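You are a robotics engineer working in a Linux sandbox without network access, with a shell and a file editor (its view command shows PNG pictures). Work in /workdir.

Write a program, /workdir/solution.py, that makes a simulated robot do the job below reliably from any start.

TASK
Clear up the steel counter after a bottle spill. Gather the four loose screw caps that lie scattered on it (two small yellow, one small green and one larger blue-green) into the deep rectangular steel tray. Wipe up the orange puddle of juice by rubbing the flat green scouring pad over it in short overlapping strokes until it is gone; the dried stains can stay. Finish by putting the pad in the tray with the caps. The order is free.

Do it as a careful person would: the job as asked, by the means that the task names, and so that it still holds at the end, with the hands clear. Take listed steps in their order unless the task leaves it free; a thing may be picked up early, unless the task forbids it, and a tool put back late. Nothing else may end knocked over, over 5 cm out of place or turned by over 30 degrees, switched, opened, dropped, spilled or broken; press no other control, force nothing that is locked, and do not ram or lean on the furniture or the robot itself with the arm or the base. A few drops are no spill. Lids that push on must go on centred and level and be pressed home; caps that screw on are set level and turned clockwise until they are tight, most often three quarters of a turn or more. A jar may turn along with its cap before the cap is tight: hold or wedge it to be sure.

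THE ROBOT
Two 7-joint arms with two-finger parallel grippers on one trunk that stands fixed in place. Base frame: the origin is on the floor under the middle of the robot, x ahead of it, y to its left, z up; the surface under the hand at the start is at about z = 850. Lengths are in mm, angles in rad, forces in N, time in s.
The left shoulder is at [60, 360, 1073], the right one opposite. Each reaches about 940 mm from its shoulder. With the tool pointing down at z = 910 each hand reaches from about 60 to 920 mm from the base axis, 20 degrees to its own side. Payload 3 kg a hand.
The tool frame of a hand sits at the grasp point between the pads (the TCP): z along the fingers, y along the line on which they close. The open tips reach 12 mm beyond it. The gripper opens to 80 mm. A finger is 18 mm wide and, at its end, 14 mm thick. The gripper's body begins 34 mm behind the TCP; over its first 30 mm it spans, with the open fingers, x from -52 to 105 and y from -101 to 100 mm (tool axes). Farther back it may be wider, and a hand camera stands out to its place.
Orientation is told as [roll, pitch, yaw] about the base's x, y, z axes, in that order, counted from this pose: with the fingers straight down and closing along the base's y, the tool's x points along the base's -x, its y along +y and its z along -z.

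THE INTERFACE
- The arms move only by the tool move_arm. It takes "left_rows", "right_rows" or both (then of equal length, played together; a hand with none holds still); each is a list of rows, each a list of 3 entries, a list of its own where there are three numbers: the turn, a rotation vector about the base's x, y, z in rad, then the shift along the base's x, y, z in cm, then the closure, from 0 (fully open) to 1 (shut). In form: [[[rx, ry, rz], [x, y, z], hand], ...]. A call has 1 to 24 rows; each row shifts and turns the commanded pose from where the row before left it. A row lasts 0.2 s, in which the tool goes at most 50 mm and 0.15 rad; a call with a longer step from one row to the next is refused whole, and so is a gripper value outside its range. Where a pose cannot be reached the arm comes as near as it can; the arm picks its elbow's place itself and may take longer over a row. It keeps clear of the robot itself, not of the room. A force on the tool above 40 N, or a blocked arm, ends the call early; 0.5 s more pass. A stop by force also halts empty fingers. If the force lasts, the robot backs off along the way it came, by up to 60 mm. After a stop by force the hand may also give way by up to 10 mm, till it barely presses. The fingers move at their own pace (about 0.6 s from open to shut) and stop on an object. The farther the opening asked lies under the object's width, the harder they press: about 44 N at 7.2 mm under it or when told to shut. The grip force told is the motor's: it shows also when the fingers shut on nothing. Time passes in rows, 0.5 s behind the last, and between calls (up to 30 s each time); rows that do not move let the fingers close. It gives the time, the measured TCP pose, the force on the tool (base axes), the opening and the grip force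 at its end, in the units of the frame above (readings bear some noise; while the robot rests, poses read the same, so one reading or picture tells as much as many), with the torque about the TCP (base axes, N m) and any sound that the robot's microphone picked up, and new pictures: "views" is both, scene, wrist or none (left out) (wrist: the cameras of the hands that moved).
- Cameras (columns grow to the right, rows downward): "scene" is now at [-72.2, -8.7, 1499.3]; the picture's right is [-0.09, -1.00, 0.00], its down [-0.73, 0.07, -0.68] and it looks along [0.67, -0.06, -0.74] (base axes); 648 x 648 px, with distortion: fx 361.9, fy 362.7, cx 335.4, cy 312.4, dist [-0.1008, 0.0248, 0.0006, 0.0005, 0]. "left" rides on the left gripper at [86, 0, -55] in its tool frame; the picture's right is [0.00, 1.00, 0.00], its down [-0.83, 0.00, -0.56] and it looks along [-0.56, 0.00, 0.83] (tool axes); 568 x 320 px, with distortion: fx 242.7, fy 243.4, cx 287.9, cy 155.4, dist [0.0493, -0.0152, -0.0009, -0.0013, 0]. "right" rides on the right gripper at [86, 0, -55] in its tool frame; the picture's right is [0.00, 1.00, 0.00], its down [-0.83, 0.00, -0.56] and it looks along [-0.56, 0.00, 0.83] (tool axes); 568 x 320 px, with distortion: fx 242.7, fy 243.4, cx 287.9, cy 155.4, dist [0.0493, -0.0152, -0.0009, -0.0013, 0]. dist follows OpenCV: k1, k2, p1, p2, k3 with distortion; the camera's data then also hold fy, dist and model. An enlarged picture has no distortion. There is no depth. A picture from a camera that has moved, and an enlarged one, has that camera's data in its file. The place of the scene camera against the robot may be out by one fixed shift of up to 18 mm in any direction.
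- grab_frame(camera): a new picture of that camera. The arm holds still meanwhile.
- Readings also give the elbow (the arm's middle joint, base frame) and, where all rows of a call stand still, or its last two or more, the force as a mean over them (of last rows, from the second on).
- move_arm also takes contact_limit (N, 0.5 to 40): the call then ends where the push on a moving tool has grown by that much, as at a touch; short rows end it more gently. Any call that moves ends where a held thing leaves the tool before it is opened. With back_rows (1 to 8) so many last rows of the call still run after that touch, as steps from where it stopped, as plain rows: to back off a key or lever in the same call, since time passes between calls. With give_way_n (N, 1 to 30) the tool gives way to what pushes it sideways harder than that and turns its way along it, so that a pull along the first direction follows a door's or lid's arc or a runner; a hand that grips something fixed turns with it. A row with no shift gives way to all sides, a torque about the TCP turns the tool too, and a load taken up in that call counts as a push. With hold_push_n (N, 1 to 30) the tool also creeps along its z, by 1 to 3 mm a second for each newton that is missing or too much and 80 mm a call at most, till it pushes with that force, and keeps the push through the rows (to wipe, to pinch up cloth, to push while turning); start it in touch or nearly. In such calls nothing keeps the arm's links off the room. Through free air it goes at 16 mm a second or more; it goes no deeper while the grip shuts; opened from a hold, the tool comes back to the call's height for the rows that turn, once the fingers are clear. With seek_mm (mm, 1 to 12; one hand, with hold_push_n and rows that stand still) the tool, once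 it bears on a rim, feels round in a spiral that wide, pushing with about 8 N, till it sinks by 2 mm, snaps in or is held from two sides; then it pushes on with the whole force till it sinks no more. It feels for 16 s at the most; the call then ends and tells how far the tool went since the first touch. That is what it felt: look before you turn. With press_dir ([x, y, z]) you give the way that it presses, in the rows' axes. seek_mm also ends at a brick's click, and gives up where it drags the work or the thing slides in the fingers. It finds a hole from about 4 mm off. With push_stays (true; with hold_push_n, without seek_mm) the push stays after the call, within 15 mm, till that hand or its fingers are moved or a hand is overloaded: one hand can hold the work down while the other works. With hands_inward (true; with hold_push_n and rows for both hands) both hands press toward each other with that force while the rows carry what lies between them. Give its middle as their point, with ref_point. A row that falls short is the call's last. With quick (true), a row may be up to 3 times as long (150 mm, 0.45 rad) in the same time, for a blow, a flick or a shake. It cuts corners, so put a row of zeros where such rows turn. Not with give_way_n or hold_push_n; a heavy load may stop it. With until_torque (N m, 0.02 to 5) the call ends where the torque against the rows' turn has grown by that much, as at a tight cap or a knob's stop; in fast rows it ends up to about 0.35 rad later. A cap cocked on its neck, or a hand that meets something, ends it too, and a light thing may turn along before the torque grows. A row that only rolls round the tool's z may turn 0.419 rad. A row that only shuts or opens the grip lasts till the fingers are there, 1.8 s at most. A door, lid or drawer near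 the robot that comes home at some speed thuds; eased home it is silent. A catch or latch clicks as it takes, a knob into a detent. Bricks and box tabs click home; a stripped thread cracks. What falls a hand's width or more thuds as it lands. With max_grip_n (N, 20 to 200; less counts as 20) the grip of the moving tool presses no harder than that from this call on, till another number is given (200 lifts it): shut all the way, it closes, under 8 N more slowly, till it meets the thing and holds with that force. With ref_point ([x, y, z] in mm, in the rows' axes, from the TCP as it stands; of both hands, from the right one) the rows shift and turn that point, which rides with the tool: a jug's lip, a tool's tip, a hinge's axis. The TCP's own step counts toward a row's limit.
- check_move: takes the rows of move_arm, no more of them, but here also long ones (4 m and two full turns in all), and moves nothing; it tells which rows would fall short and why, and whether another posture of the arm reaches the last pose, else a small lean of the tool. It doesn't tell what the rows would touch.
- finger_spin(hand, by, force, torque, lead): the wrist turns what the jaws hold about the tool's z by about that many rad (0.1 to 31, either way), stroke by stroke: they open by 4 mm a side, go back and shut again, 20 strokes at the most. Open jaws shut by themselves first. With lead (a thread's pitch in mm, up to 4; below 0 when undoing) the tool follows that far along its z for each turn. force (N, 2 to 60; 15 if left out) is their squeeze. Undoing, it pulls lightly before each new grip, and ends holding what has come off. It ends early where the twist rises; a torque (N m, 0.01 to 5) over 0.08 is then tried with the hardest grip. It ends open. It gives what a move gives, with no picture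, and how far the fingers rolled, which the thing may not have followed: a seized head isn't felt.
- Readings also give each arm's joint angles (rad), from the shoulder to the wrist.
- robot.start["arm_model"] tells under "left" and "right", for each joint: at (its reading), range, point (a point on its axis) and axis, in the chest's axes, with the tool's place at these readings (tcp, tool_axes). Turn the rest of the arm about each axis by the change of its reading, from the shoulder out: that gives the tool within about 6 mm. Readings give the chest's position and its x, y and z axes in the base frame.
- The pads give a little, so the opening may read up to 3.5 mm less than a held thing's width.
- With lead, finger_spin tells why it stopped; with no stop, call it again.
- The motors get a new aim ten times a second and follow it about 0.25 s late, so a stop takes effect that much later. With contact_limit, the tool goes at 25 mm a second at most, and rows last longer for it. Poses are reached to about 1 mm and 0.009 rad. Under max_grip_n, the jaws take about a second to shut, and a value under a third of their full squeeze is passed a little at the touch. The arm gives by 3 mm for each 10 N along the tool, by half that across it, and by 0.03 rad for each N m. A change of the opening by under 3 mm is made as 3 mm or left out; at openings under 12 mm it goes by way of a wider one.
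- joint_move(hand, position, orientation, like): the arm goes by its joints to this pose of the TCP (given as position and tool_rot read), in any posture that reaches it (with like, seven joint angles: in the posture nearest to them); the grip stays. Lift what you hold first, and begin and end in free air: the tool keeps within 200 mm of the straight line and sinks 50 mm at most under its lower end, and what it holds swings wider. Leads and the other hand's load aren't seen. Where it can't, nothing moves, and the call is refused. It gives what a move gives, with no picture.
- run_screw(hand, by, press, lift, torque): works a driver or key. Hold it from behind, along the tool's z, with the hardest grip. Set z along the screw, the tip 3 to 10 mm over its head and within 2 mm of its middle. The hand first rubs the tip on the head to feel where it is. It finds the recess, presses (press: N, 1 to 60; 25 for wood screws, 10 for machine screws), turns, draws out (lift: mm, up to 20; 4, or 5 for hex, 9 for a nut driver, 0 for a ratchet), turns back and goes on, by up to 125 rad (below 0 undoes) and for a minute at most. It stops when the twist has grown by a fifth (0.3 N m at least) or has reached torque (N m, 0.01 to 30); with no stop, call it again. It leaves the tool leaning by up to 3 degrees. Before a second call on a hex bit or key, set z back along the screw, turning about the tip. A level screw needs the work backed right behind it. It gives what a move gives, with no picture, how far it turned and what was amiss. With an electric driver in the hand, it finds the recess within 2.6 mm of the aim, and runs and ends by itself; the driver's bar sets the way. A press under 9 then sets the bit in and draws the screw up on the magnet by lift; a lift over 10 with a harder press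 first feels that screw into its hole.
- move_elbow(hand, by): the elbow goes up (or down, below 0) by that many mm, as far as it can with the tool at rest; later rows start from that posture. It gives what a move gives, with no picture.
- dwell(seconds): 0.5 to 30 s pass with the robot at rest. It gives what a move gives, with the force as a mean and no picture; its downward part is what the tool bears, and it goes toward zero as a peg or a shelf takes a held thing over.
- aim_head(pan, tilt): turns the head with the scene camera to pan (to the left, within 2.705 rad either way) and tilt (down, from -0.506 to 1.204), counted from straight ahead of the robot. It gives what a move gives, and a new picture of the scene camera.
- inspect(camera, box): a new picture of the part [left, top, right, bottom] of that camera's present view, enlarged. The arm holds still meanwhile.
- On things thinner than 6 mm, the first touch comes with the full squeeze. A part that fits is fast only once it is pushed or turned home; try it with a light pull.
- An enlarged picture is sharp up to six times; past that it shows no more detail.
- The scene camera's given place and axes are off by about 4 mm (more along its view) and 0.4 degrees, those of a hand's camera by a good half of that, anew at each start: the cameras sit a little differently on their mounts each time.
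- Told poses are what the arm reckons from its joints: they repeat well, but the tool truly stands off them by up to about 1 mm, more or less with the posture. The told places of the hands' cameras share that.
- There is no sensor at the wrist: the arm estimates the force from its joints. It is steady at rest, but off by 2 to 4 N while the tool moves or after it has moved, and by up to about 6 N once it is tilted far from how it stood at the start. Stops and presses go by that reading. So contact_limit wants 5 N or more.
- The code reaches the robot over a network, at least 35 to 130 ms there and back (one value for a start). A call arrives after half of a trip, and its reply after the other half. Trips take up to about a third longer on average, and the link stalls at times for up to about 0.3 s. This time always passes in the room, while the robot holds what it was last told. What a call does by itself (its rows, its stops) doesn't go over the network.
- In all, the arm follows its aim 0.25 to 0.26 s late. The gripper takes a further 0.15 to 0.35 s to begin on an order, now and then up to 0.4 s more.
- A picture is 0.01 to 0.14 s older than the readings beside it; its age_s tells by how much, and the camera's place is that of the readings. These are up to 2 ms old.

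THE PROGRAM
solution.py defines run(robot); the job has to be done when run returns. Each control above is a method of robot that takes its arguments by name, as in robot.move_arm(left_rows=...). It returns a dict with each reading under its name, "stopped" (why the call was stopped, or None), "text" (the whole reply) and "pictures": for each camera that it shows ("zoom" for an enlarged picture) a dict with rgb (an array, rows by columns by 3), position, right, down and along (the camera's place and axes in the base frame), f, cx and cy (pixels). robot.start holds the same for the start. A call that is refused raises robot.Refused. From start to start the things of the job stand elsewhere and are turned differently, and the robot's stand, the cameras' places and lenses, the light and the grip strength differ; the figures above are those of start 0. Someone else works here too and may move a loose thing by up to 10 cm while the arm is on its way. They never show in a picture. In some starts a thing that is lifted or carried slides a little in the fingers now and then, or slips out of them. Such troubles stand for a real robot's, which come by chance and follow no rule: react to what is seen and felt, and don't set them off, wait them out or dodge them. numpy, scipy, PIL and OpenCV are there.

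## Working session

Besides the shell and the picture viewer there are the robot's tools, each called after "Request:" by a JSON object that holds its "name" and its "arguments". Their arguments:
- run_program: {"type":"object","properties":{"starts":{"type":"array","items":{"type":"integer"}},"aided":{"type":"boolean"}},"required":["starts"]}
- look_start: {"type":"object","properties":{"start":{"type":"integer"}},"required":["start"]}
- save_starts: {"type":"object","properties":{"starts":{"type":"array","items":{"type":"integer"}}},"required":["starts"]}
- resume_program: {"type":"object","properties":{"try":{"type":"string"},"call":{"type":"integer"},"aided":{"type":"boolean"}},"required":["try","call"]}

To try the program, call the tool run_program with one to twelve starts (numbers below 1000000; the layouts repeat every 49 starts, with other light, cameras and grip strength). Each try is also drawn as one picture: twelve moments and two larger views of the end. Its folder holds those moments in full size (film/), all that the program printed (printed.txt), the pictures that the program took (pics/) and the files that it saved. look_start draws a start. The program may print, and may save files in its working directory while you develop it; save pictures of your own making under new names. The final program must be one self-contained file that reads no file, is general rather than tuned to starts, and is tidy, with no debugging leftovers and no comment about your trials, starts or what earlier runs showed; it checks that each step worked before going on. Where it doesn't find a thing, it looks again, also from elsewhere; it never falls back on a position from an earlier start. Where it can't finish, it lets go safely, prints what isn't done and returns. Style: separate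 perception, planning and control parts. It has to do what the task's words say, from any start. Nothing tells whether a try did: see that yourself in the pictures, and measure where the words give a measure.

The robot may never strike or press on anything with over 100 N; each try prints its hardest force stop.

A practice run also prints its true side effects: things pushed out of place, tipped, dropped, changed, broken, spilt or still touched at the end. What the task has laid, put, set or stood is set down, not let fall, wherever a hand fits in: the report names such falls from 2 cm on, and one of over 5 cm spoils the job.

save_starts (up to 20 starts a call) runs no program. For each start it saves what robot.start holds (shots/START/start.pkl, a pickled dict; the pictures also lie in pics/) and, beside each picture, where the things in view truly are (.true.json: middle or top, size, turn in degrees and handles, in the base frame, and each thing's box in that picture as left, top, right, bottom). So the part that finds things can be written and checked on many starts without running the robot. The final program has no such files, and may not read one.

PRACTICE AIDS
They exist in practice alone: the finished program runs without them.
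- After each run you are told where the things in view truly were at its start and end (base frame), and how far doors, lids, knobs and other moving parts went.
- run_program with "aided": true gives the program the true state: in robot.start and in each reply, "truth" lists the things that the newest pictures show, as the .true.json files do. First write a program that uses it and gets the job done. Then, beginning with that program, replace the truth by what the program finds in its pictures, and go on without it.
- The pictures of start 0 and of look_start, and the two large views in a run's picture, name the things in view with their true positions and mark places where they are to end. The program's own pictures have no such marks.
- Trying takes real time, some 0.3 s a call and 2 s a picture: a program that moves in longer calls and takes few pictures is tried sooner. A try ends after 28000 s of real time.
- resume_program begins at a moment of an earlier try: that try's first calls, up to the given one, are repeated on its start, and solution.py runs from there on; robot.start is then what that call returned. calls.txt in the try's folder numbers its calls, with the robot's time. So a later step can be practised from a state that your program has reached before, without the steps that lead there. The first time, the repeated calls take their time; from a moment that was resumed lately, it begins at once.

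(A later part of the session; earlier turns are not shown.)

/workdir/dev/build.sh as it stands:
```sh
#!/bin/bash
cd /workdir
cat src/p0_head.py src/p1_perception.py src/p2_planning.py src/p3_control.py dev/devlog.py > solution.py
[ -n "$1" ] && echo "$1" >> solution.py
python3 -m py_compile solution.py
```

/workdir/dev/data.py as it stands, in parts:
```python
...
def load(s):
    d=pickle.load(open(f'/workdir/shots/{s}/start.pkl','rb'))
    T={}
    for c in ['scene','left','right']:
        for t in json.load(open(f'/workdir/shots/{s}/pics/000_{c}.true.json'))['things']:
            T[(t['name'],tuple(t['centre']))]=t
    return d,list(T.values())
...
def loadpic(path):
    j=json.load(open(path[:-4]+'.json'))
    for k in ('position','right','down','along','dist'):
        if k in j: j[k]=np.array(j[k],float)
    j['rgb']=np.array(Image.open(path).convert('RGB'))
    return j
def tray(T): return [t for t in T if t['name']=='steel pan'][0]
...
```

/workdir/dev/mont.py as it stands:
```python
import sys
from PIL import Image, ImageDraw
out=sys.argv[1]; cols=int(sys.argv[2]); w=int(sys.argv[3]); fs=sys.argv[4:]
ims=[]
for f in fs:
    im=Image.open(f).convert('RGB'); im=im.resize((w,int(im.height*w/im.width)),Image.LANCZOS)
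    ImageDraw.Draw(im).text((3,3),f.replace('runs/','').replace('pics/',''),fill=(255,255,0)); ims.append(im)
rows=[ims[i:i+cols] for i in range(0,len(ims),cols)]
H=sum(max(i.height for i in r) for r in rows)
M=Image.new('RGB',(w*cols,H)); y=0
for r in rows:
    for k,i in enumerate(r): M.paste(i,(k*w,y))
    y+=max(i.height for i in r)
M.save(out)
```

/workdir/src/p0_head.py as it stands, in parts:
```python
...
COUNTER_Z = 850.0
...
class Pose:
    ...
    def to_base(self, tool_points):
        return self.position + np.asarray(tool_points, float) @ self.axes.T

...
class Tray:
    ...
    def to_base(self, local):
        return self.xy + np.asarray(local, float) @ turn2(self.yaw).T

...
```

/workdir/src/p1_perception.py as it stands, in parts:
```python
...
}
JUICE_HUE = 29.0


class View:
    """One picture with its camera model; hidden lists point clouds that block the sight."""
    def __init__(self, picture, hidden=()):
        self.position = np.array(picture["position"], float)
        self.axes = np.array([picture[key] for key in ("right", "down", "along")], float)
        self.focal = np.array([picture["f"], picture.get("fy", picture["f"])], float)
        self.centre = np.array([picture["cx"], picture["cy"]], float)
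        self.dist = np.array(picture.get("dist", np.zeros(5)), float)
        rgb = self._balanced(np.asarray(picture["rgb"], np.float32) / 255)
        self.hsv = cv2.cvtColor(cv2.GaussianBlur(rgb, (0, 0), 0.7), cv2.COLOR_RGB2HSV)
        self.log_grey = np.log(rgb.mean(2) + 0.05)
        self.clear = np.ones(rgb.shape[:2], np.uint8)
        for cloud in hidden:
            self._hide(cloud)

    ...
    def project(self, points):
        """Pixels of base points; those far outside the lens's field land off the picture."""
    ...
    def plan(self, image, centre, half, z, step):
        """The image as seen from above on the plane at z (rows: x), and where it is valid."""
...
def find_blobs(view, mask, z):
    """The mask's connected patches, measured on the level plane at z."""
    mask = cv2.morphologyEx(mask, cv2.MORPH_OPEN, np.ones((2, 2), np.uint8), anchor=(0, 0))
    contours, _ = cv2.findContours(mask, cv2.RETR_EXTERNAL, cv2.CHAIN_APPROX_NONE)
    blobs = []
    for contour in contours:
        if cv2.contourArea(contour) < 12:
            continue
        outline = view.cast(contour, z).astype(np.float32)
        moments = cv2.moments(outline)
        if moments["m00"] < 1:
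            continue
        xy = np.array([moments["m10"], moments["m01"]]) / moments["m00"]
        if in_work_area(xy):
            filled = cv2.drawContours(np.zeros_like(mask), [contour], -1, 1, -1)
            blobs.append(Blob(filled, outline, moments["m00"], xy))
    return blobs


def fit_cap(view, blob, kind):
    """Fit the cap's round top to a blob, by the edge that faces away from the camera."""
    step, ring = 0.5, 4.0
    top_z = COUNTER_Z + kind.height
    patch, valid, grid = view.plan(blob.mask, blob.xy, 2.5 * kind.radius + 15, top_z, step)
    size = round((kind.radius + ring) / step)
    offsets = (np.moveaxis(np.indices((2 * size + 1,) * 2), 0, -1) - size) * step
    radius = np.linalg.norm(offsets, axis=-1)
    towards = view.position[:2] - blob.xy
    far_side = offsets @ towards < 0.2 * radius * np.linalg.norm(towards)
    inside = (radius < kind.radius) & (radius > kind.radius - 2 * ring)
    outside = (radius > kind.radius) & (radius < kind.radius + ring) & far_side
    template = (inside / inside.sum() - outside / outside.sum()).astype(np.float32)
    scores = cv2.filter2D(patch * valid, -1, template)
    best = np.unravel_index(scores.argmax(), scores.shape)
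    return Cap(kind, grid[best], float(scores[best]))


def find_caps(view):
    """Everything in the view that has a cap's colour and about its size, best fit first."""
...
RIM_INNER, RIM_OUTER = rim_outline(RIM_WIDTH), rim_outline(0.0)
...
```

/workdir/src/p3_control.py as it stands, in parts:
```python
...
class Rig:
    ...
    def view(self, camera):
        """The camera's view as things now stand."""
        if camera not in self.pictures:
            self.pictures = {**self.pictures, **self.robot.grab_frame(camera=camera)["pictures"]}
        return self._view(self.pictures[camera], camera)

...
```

```bash
cd /workdir; ls runs/006_start0/pics runs/006_start0; grep -v "^      T" runs/006_start0/printed.txt | cut -c1-170 | head -30
```

```text
runs/006_start0:
calls.txt
film
film.png
pics
printed.txt
solution.py

runs/006_start0/pics:
000_left.json
000_left.png
000_right.json
000_right.png
000_scene.json
000_scene.png
001_left.json
001_left.png
001_right.json
001_right.png
001_scene.json
001_scene.png
002_left.json
002_left.png
002_scene.json
002_scene.png
003_left.json
003_left.png
009_left.json
009_left.png
018_left.json
018_left.png
019_left.json
019_left.png
019_scene.json
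019_scene.png
020_zoom.json
020_zoom.png
021_left.json
021_left.png
021_scene.json
021_scene.png
026_left.json
026_left.png
027_left.json
027_left.png
027_right.json
027_right.png
027_scene.json
027_scene.png
  # tray fit Tray[ 525.3 -147.4]156.2 1.43 1.00
[7] t=3.4 l Pose[ 415.4  162.5 1180.4]y-20l-14 F=[ 1.8 -0.5  0.2] w=14.4 g=0.1  
[7] t=3.4 r Pose[ 415.  -457.4 1179.6]y20l-14 F=[-1.   0.3  0. ] w=14.0 g=0.2  
  # tray fit Tray[ 515. -150.]156.1 1.25 0.96
  # tray fit Tray[ 525.  -147.6]156.2 1.47 1.00
  # survey Tray[ 515. -150.]156.1 stored [] loose [yellow[435.4  89.1]0.87 green[336.3  80. ]0.77 teal[ 462.5 -412.2]0.48 yellow[ 369.6 -403.9]0.92 green[243.  74.]0.87] 
[11] t=6.5 l Pose[ 606.2  174.3 1049.8]y-82l0 F=[ 0.9 -1.4  1.1] w=71.8 g=0.1  
  # tray fit Tray[ 515. -150.]156.3 1.46 1.00
  # tray check scene 0.50
  # pad hover Pad[598.7 172.9]98.2/0.92 Pose[598.7 172.9 871. ]y-82l0
[15] t=10.2 l Pose[598.7 172.4 890.8]y-82l0 F=[ 2.  -2.2  0.1] w=71.8 g=0.0  
  # under 1.00
[30] t=12.4 l Pose[598.6 173.4 870.2]y-82l0 F=[ 0.3 -0.8  2.7] w=71.8 g=0.0 cont8.0 
[50] t=14.0 l Pose[599.1 172.9 866.6]y-82l0 F=[ 1.2 -0.6  9.8] w=72.0 g=0.5 hold11.0,max_200 
[128] t=17.8 l Pose[599.8 172.9 866.6]y-82l0 F=[-0.6  0.  12.1] w=5.0 g=28.4 hold11.0 
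[166] t=19.2 l Pose[597.1 173.6 901. ]y-82l-0 F=[ 2.5  1.  -1. ] w=4.6 g=26.3  
[205] t=20.8 l Pose[487.1 193.7 900.9]y-82l-0 F=[-0.5  0.  -1.5] w=4.6 g=26.7  
[270] t=23.6 l Pose[487.7 192.2 870.6]y-82l0 F=[0.8 0.  3.6] w=3.4 g=43.9 cont8.0 stopped in row 9 (left hand): the force on the tool changed by as much as was asked; the
[299] t=24.8 l Pose[487.9 191.9 869. ]y-82l0 F=[0.1 0.3 5.4] w=3.4 g=43.9 hold9.0 
[432] t=30.2 l Pose[436.6 218.7 868.1]y-82l0 F=[5.8 0.5 6.1] w=3.6 g=44.0 hold9.0 
[554] t=35.6 l Pose[452.5 253.7 867.6]y-82l-0 F=[-5.3 -2.9 11.3] w=3.4 g=43.6 hold9.0 
[578] t=36.6 l Pose[475.4 260.4 867.8]y-82l-0 F=[-3.2 -1.5  9.1] w=3.4 g=43.9 hold9.0 
[636] t=39.0 l Pose[598.6 174.3 897.5]y-82l-0 F=[ 0.5  0.6 -1.4] w=3.4 g=44.1  
  # juice left 0 True
  # rest Pose[ 523.2 -171.1  873. ]y-114l0 24.20 616.86
[720] t=43.0 l Pose[ 522.5 -172.1 1050.2]y-114l-0 F=[ 1.4  0.1 -0.6] w=3.4 g=44.2  
  # tray fit Tray[ 514.1 -149.5]156.1 1.53 0.82
  # tray check scene 1.10
[792] t=46.7 l Pose[ 524.3 -170.1  918.4]y-114l-0 F=[ 0.5  0.  -0.5] w=3.4 g=44.3  
[843] t=49.7 l Pose[ 523.3 -170.9  875.2]y-114l0 F=[ 1.2 -1.   3.5] w=3.2 g=44.1 cont8.0 
```

View /workdir/runs/006_start0/film.png

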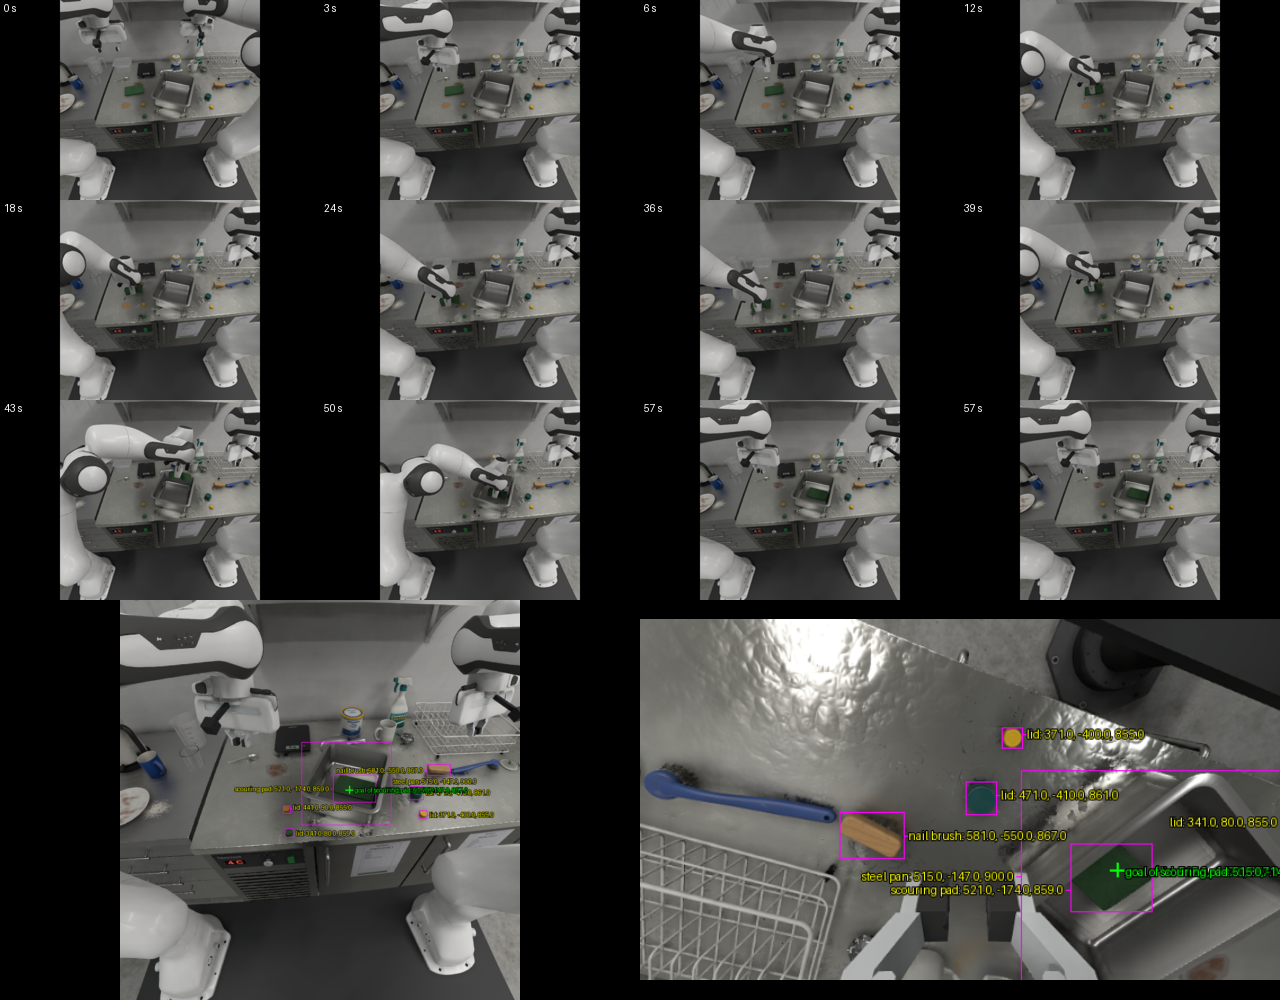

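```bash
cd /workdir && ls runs/006_start5/pics runs/006_start11/pics | grep -E "zoom.png"; python3 dev/mont.py dev/a.png 3 430 runs/006_start{0,5,11}/pics/*zoom.png runs/006_start{0,5,11}/pics/001_left.png $(for s in 0 5 11; do ls runs/006_start$s/pics/*_left.png | tail -1; done)  runs/006_start0/pics/{009,018,021}_left.png
```

```text
020_zoom.png
018_zoom.png
```

View /workdir/dev/a.png

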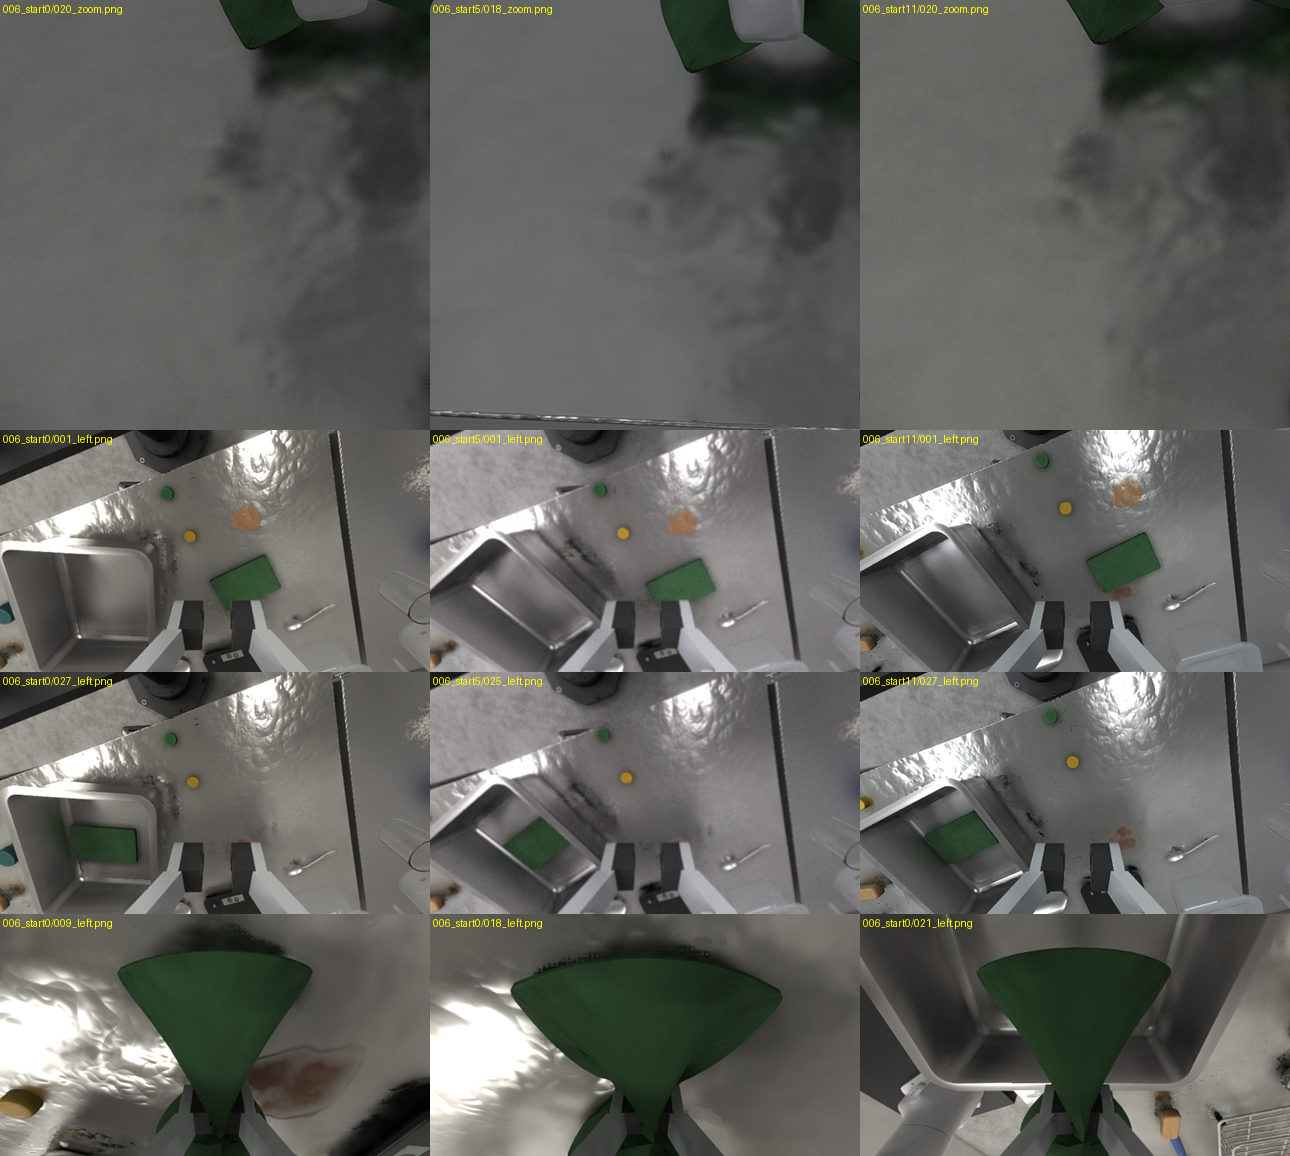

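```bash
cd /workdir && cat > dev/t5.py <<'E'
import sys,glob; sys.path.insert(0,'dev'); sys.path.insert(0,'.')
import numpy as np, cv2, data, solution as S
from PIL import Image
P={0:(450.6,225.1),5:(553.5,278.1),11:(494.7,182.1)}
SH={0:-10,5:-10,11:-25}
rows=[]
for s in (0,5,11):
    d=f'runs/006_start{s}/pics/'
    row=[]
    for f in [d+'001_left.png',d+'001_scene.png',glob.glob(d+'*zoom.png')[0],sorted(glob.glob(d+'*_left.png'))[-1],sorted(glob.glob(d+'*_scene.png'))[-1]]:
        pic=data.loadpic(f)
        if 'left' not in f: pic['position']=pic['position']+[SH[s],-2,0]
        v=S.View(pic); rgb=pic['rgb'].astype(np.float32)/255
        pl,valid,g=v.plan(rgb,np.array(P[s]),90,850,0.75)
        pl=cv2.GaussianBlur(pl,(0,0),2)
        t=(pl[...,0]-(pl[...,1]+pl[...,2])/2)/(pl.mean(2)+.02); t-=np.median(t)
        t2=(pl[...,0]-pl[...,2])/(pl.mean(2)+.02); t2-=np.median(t2)
        c=np.hypot(*(np.indices(t.shape)-t.shape[0]/2))*.75<22
        print(s,f[-14:],pic['rgb'].shape,'r-gb %.3f max %.3f  r-b %.3f max %.3f sd out %.4f'%(t[c].mean(),t[c].max(),t2[c].mean(),t2[c].max(),t[:,:40].std()))
        row.append(cv2.applyColorMap(np.clip(128+t*2000,0,255).astype(np.uint8),cv2.COLORMAP_JET)[::-1,::-1,::-1])
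    rows.append(np.hstack(row))
Image.fromarray(np.vstack(rows)).save('dev/a.png')
E
python3 dev/t5.py
```

```text
0 s/001_left.png (320, 568, 3) r-gb 0.399 max 0.449  r-b 0.512 max 0.577 sd out 0.0034
0 /001_scene.png (648, 648, 3) r-gb 0.364 max 0.389  r-b 0.471 max 0.506 sd out 0.0060
0 s/020_zoom.png (648, 648, 3) r-gb 0.008 max 0.016  r-b 0.009 max 0.018 sd out 0.0141
0 s/027_left.png (320, 568, 3) r-gb 0.000 max 0.008  r-b 0.000 max 0.011 sd out 0.0031
0 /027_scene.png (648, 648, 3) r-gb 0.000 max 0.013  r-b 0.001 max 0.015 sd out 0.0050
5 s/001_left.png (320, 568, 3) r-gb 0.357 max 0.440  r-b 0.460 max 0.568 sd out 0.0054
5 /001_scene.png (648, 648, 3) r-gb 0.359 max 0.385  r-b 0.466 max 0.499 sd out 0.0041
5 s/018_zoom.png (648, 648, 3) r-gb 0.014 max 0.025  r-b 0.016 max 0.027 sd out 0.0222
5 s/025_left.png (320, 568, 3) r-gb 0.001 max 0.011  r-b 0.001 max 0.014 sd out 0.0054
5 /025_scene.png (648, 648, 3) r-gb -0.000 max 0.006  r-b -0.001 max 0.007 sd out 0.0027
11 s/001_left.png (320, 568, 3) r-gb 0.294 max 0.410  r-b 0.385 max 0.532 sd out 0.0035
11 /001_scene.png (648, 648, 3) r-gb 0.359 max 0.389  r-b 0.463 max 0.497 sd out 0.0064
11 s/020_zoom.png (648, 648, 3) r-gb 0.009 max 0.017  r-b 0.011 max 0.019 sd out 0.0188
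11 s/027_left.png (320, 568, 3) r-gb -0.001 max 0.007  r-b -0.003 max 0.008 sd out 0.0036
11 /027_scene.png (648, 648, 3) r-gb -0.000 max 0.012  r-b -0.001 max 0.012 sd out 0.0063
```

View /workdir/dev/a.png

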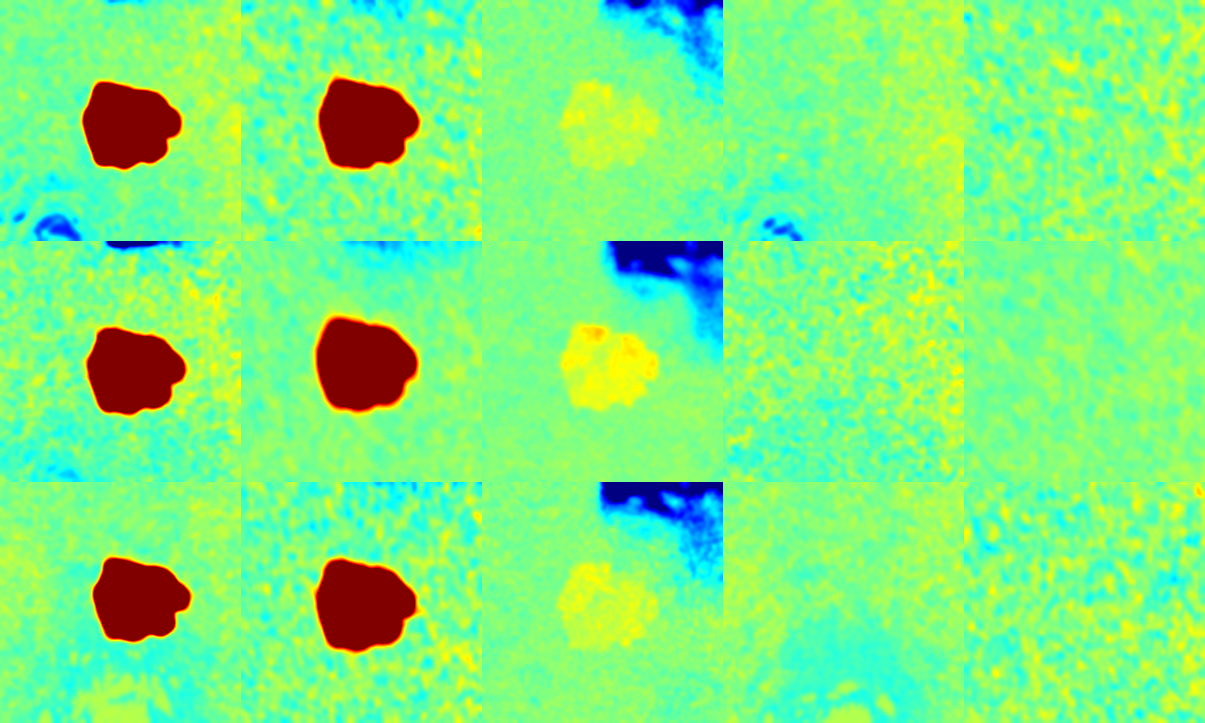

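```bash
cd /workdir && cat > dev/t6.py <<'E'
import sys,glob; sys.path.insert(0,'dev'); sys.path.insert(0,'.')
import numpy as np, cv2, data, solution as S
from PIL import Image
tiles=[]
for s in (0,11,25):
    _,T=data.load(s); C=data.caps(T)
    for f in sorted(glob.glob(f'runs/005_start{s}/pics/*_[lr]*t.png')):
        pic=data.loadpic(f); v=S.View(pic)
        if v.position[2]>1100: continue
        caps=S.find_caps(v)
        for c in C:
            xy=np.array(c['centre'][:2]); r=c['size'][0]/2; h=c['size'][2]
            if np.linalg.norm(xy-v.position[:2])>150 or v.position[2]<925: continue
            px=v.project(np.r_[xy,850+h]); 
            if not(60<px[0]<508 and 30<px[1]<280): continue
            near=[k for k in caps if np.linalg.norm(k.xy-xy)<20]
            a=np.linspace(0,6.283,24); 
            im=pic['rgb'].copy()
            for z,col in((850+h,(255,0,0)),(850,(0,0,255))):
                for p in v.project(np.c_[xy[0]+r*np.cos(a),xy[1]+r*np.sin(a),z+0*a]): cv2.circle(im,tuple(int(round(q)) for q in p),0,col,-1)
            w=int(243*r*2.0/np.linalg.norm(np.r_[xy,860]-v.position))+6
            t=cv2.getRectSubPix(im,(2*w,2*w),tuple(map(float,px))); t=cv2.resize(t,(200,200),interpolation=cv2.INTER_CUBIC)
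            cv2.putText(t,f"{s} {f.split('/')[-1][:5]} z{v.position[2]:.0f}",(2,12),0,.4,(255,255,0))
            if near: cv2.putText(t,f"{np.round(near[0].xy-xy,1)} {near[0].fit:.2f}",(2,195),0,.45,(255,255,0))
            if near or s==11: tiles.append(t)
print(len(tiles), C[0])
tiles=tiles[:36]
while len(tiles)%6: tiles.append(np.zeros_like(tiles[0]))
Image.fromarray(np.vstack([np.hstack(tiles[i:i+6]) for i in range(0,len(tiles),6)])).save('dev/a.png')
E
python3 dev/t6.py
```

```text
77 {'name': 'lid', 'centre': [317.0, 80.0, 855.0], 'size': [27.0, 27.0, 11.0], 'yaw': -90.0, 'tilt': 0, 'foot_top_z': [850.0, 861.0]}
```

View /workdir/dev/a.png

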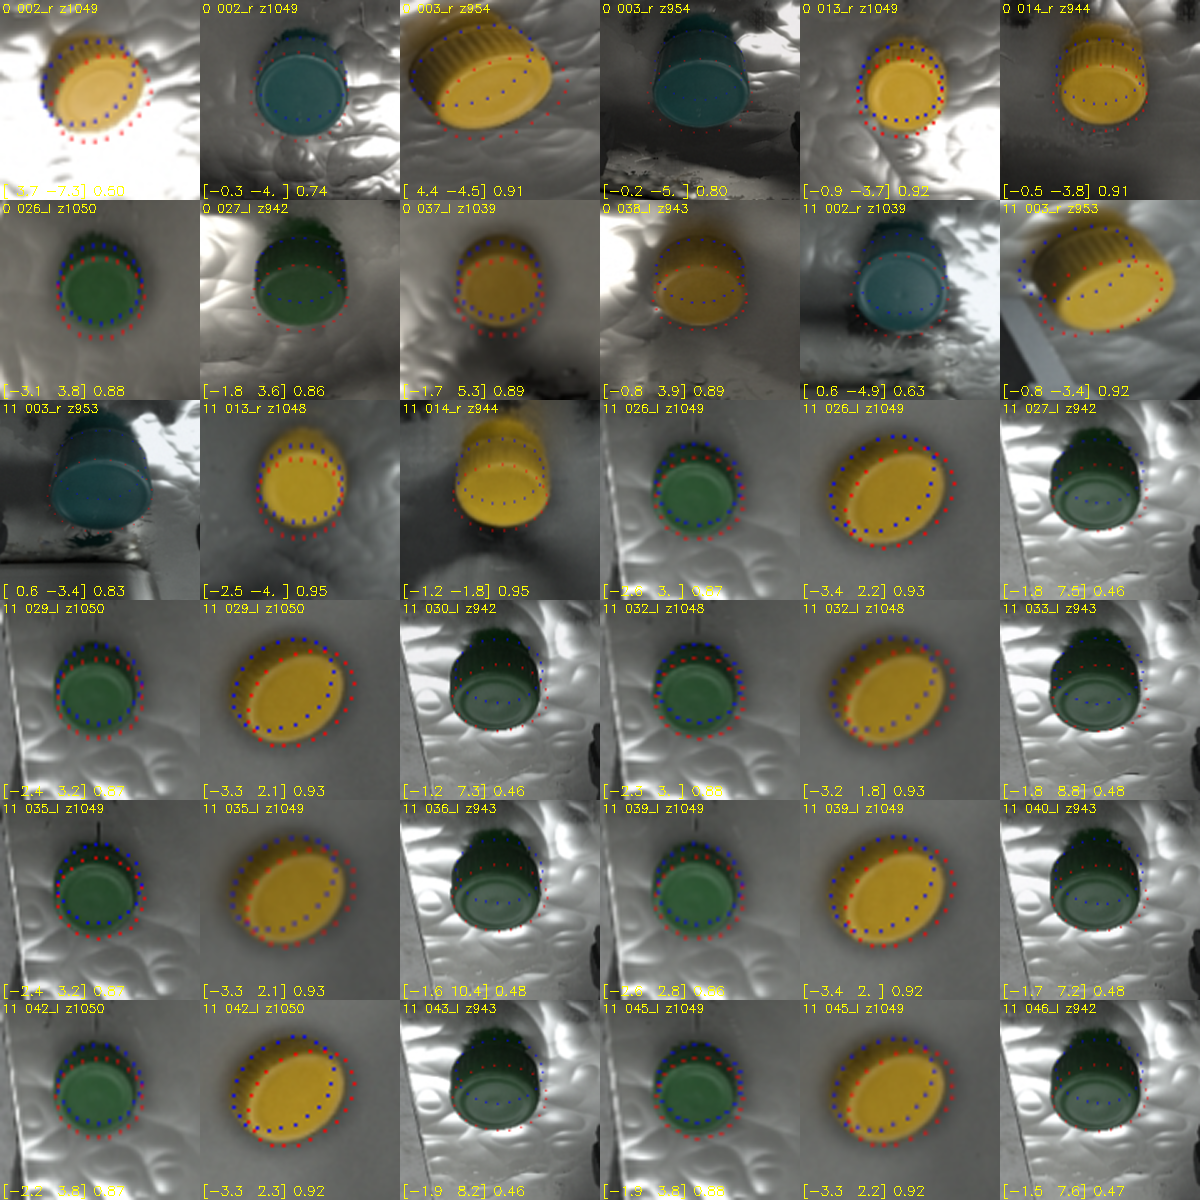

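```bash
cd /workdir && grep -E "tray fit|tray check" runs/005_start25/printed.txt | cut -c1-80 | head -24; ls runs/005_start25/pics/*.png | xargs -n1 basename | tr '\n' ' '; cat > dev/t7.py <<'E'
import sys,glob; sys.path.insert(0,'dev'); sys.path.insert(0,'.')
import numpy as np, cv2, data, solution as S
from PIL import Image
_,T=data.load(25); t=data.tray(T); print(t)
tr=S.Tray(np.array(t['centre'][:2]),np.radians(t['yaw']))
tiles=[]
for f in ['001_left','001_right','001_scene','007_right','007_scene','030_left']:
    g=glob.glob(f'runs/005_start25/pics/{f}.png')
    if not g: continue
    pic=data.loadpic(g[0]); v=S.View(pic)
    pl,valid,grid=v.plan(pic['rgb'],tr.xy,250,950,1.25)
    pl=(pl*valid[...,None]).astype(np.uint8).copy()
    for P in (S.RIM_INNER[0],S.RIM_OUTER[0]):
        for p in (tr.to_base(P)-tr.xy+250)/1.25: cv2.circle(pl,(int(round(p[1])),int(round(p[0]))),0,(255,0,0),-1)
    tiles.append(pl[::-1,::-1])
while len(tiles)%3: tiles.append(np.zeros_like(tiles[0]))
Image.fromarray(np.vstack([np.hstack(tiles[i:i+3]) for i in range(0,len(tiles),3)])).save('dev/a.png')
E
python3 dev/t7.py
```

```text
  # tray fit Tray[ 423.5 -221.6]7.4 1.26 1.00
  # tray fit Tray[ 436.5 -265.8]8.1 1.07 0.92
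  # tray fit Tray[ 424.7 -221.5]7.3 1.28 1.00
  # tray fit Tray[ 430.7 -203.3]6.8 1.16 0.92
  # tray fit Tray[ 424.4 -221.2]7.1 1.31 1.00
  # tray fit Tray[ 431.1 -203.6]7.1 1.33 1.00
  # tray check scene 1.20
  # tray fit Tray[ 431.1 -203.7]7.3 1.31 0.74
  # tray check scene 2.00
  # tray fit Tray[ 431.6 -203.5]7.1 1.30 1.00
  # tray check scene 1.80
  # tray fit Tray[ 431.2 -203.6]7.1 1.27 1.00
  # tray check scene 1.40
  # tray fit Tray[ 431.3 -203.7]7.3 1.34 0.77
  # tray check scene 2.00
  # tray fit Tray[ 430.9 -204. ]7.2 1.30 1.00
  # tray check scene 1.90
  # tray fit Tray[ 431.  -203.7]7.2 1.31 1.00
  # tray check scene 1.60
  # tray fit Tray[ 428.6 -204. ]7.3 1.41 0.52
  # tray check scene 3.70
  # tray fit Tray[ 430.8 -203.6]7.4 1.29 1.00
  # tray check scene 1.90
  # tray fit Tray[ 428.5 -203.3]7.9 1.41 0.60
000_left.png 000_right.png 000_scene.png 001_left.png 001_right.png 001_scene.png 002_left.png 002_right.png 002_scene.png 004_right.png 004_scene.png 005_right.png 008_right.png 009_right.png 009_scene.png 014_right.png 015_right.png 015_scene.png 016_right.png 019_right.png 019_scene.png 020_right.png 023_right.png 024_right.png 024_scene.png 029_right.png 032_left.png 032_scene.png 033_left.png 035_left.png 035_scene.png 036_left.png 039_left.png 040_left.png 040_scene.png 045_left.png 046_left.png 046_scene.png 047_left.png 050_left.png 051_left.png 051_scene.png 056_left.png 057_left.png 057_right.png 057_scene.png {'name': 'steel pan', 'centre': [430.0, -215.0, 900.0], 'size': [325.0, 265.0, 100.0], 'yaw': -173.0, 'tilt': 0, 'foot_top_z': [850.0, 950.0], 'box': [244, -13, 455, 80]}
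```

View /workdir/dev/a.png

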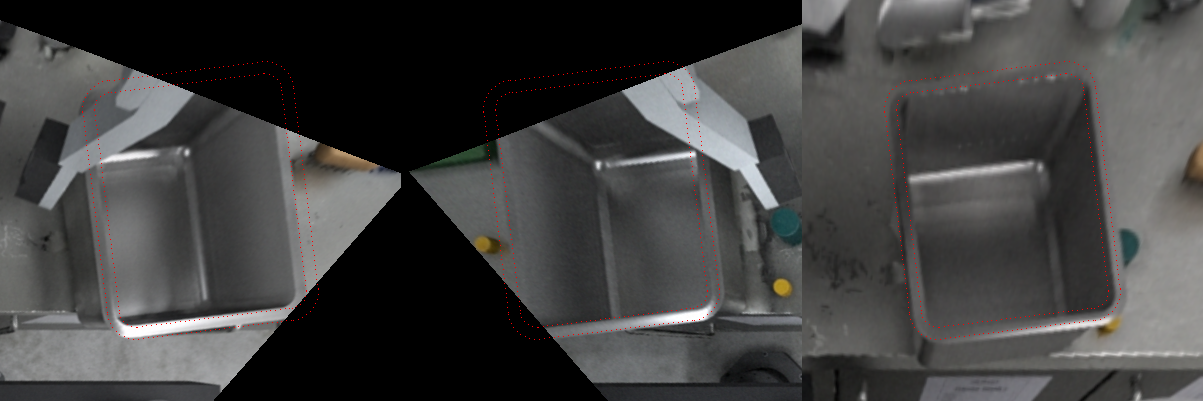

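```bash
cd /workdir && python3 - <<'E'
p='src/p1_perception.py'; s=open(p).read()
s=s.replace("""        self.hsv = cv2.cvtColor(cv2.GaussianBlur(rgb, (0, 0), 0.7), cv2.COLOR_RGB2HSV)
""","""        self.rgb = cv2.GaussianBlur(rgb, (0, 0), 0.7)
        self.hsv = cv2.cvtColor(self.rgb, cv2.COLOR_RGB2HSV)
""")
s=s.replace("""    mask = cv2.morphologyEx(mask, cv2.MORPH_OPEN, np.ones((2, 2), np.uint8), anchor=(0, 0))
""","""    mask = cv2.medianBlur(mask, 3)
""")
s=s.replace("""    top_z = COUNTER_Z + kind.height
    patch, valid, grid = view.plan(blob.mask, blob.xy, 2.5 * kind.radius + 15, top_z, step)
    size = round((kind.radius + ring) / step)
""","""    top_z, top_radius = COUNTER_Z + kind.height, kind.radius - TOPR
    chroma = view.rgb - view.rgb.mean(2, keepdims=True)
    colour = np.median(chroma[blob.mask > 0], 0)
    likeness = np.clip(chroma @ colour / (LEVEL * colour @ colour), 0, 1)
    patch, valid, grid = view.plan(likeness, blob.xy, 2.2 * kind.radius + 8, top_z, step)
    size = round((kind.radius + ring) / step)
""")
s=s.replace("""    inside = (radius < kind.radius) & (radius > kind.radius - 2 * ring)
    outside = (radius > kind.radius) & (radius < kind.radius + ring) & far_side
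""","""    inside = (radius < top_radius) & (radius > top_radius - 2 * ring)
    outside = (radius > top_radius) & (radius < top_radius + ring) & far_side
""")
s=s.replace("scores = cv2.filter2D(patch * valid, -1, template)","scores = cv2.filter2D(patch * valid, -1, template, borderType=cv2.BORDER_CONSTANT)")
s=s.replace("JUICE_HUE = 29.0","JUICE_HUE = 29.0\nTOPR=1.0; LEVEL=0.8")
open(p,'w').write(s)
E
dev/build.sh; cat > dev/t8.py <<'E'
import sys,glob; sys.path.insert(0,'dev'); sys.path.insert(0,'.')
import numpy as np, cv2, data, solution as S
items=[]
for d in glob.glob('runs/00[56]_start*'):
    s=int(d.split('start')[1]); _,T=data.load(s); C=data.caps(T)
    for f in sorted(glob.glob(d+'/pics/*_[lr]*t.png')):
        if s==11 and '005' in d and int(f.split('/')[-1][:3])>30: continue
        v=S.View(data.loadpic(f))
        if v.position[2]>935: items.append((s,f,v,C))
for S.TOPR,S.LEVEL in ((0,.8),(1,.8),(1,.6),(1,1),(1.5,.8)):
    E={'near':[],'hover':[],'look':[]}
    for s,f,v,C in items:
        for k in S.find_caps(v):
            for c in C:
                xy=np.array(c['centre'][:2]); e=k.xy-xy
                if np.linalg.norm(e)<20:
                    u=xy-v.position[:2]; dist=np.linalg.norm(u); u/=dist
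                    g='near' if v.position[2]<990 else 'hover' if v.position[2]<1120 else 'look'
                    if g=='look' or dist<110: E[g].append([e@u,e@[-u[1],u[0]],k.fit,s])
    for g,e in E.items():
        e=np.array(e); print(S.TOPR,S.LEVEL,g,len(e),'radial %.1f sd %.1f min %.1f | side %.1f sd %.1f | fit min %.2f med %.2f'%(e[:,0].mean(),e[:,0].std(),e[:,0].min(),e[:,1].mean(),e[:,1].std(),e[:,2].min(),np.median(e[:,2])))
E
python3 dev/t8.py
```

```text
0 0.8 near 12 radial -3.1 sd 2.6 min -7.5 | side -0.1 sd 0.9 | fit min 0.78 med 0.88
0 0.8 hover 12 radial -1.7 sd 1.1 min -3.4 | side 0.0 sd 1.0 | fit min 0.79 med 0.83
0 0.8 look 50 radial 0.1 sd 3.9 min -17.6 | side -0.7 sd 2.4 | fit min 0.44 med 0.75
1 0.8 near 12 radial -2.0 sd 2.7 min -6.5 | side -0.0 sd 1.0 | fit min 0.85 med 0.89
1 0.8 hover 12 radial -0.7 sd 1.0 min -2.0 | side 0.0 sd 1.1 | fit min 0.83 med 0.84
1 0.8 look 50 radial 1.2 sd 3.2 min -11.0 | side -0.6 sd 2.4 | fit min 0.45 med 0.75
1 0.6 near 12 radial -1.8 sd 2.7 min -6.0 | side -0.0 sd 1.0 | fit min 0.86 med 0.90
1 0.6 hover 12 radial -0.3 sd 1.0 min -2.0 | side 0.1 sd 1.1 | fit min 0.83 med 0.84
1 0.6 look 50 radial 1.8 sd 3.1 min -9.5 | side -0.5 sd 2.4 | fit min 0.48 med 0.75
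1 1 near 12 radial -2.1 sd 2.7 min -6.5 | side -0.1 sd 0.9 | fit min 0.79 med 0.87
1 1 hover 12 radial -0.8 sd 1.1 min -2.3 | side -0.0 sd 1.1 | fit min 0.79 med 0.81
1 1 look 50 radial 1.0 sd 3.2 min -9.5 | side -0.6 sd 2.5 | fit min 0.42 med 0.71
1.5 0.8 near 12 radial -1.4 sd 2.8 min -6.0 | side -0.0 sd 1.0 | fit min 0.85 med 0.89
1.5 0.8 hover 12 radial 0.0 sd 1.1 min -1.5 | side -0.0 sd 1.0 | fit min 0.82 med 0.83
1.5 0.8 look 50 radial 1.8 sd 3.0 min -8.0 | side -0.5 sd 2.5 | fit min 0.46 med 0.74
```

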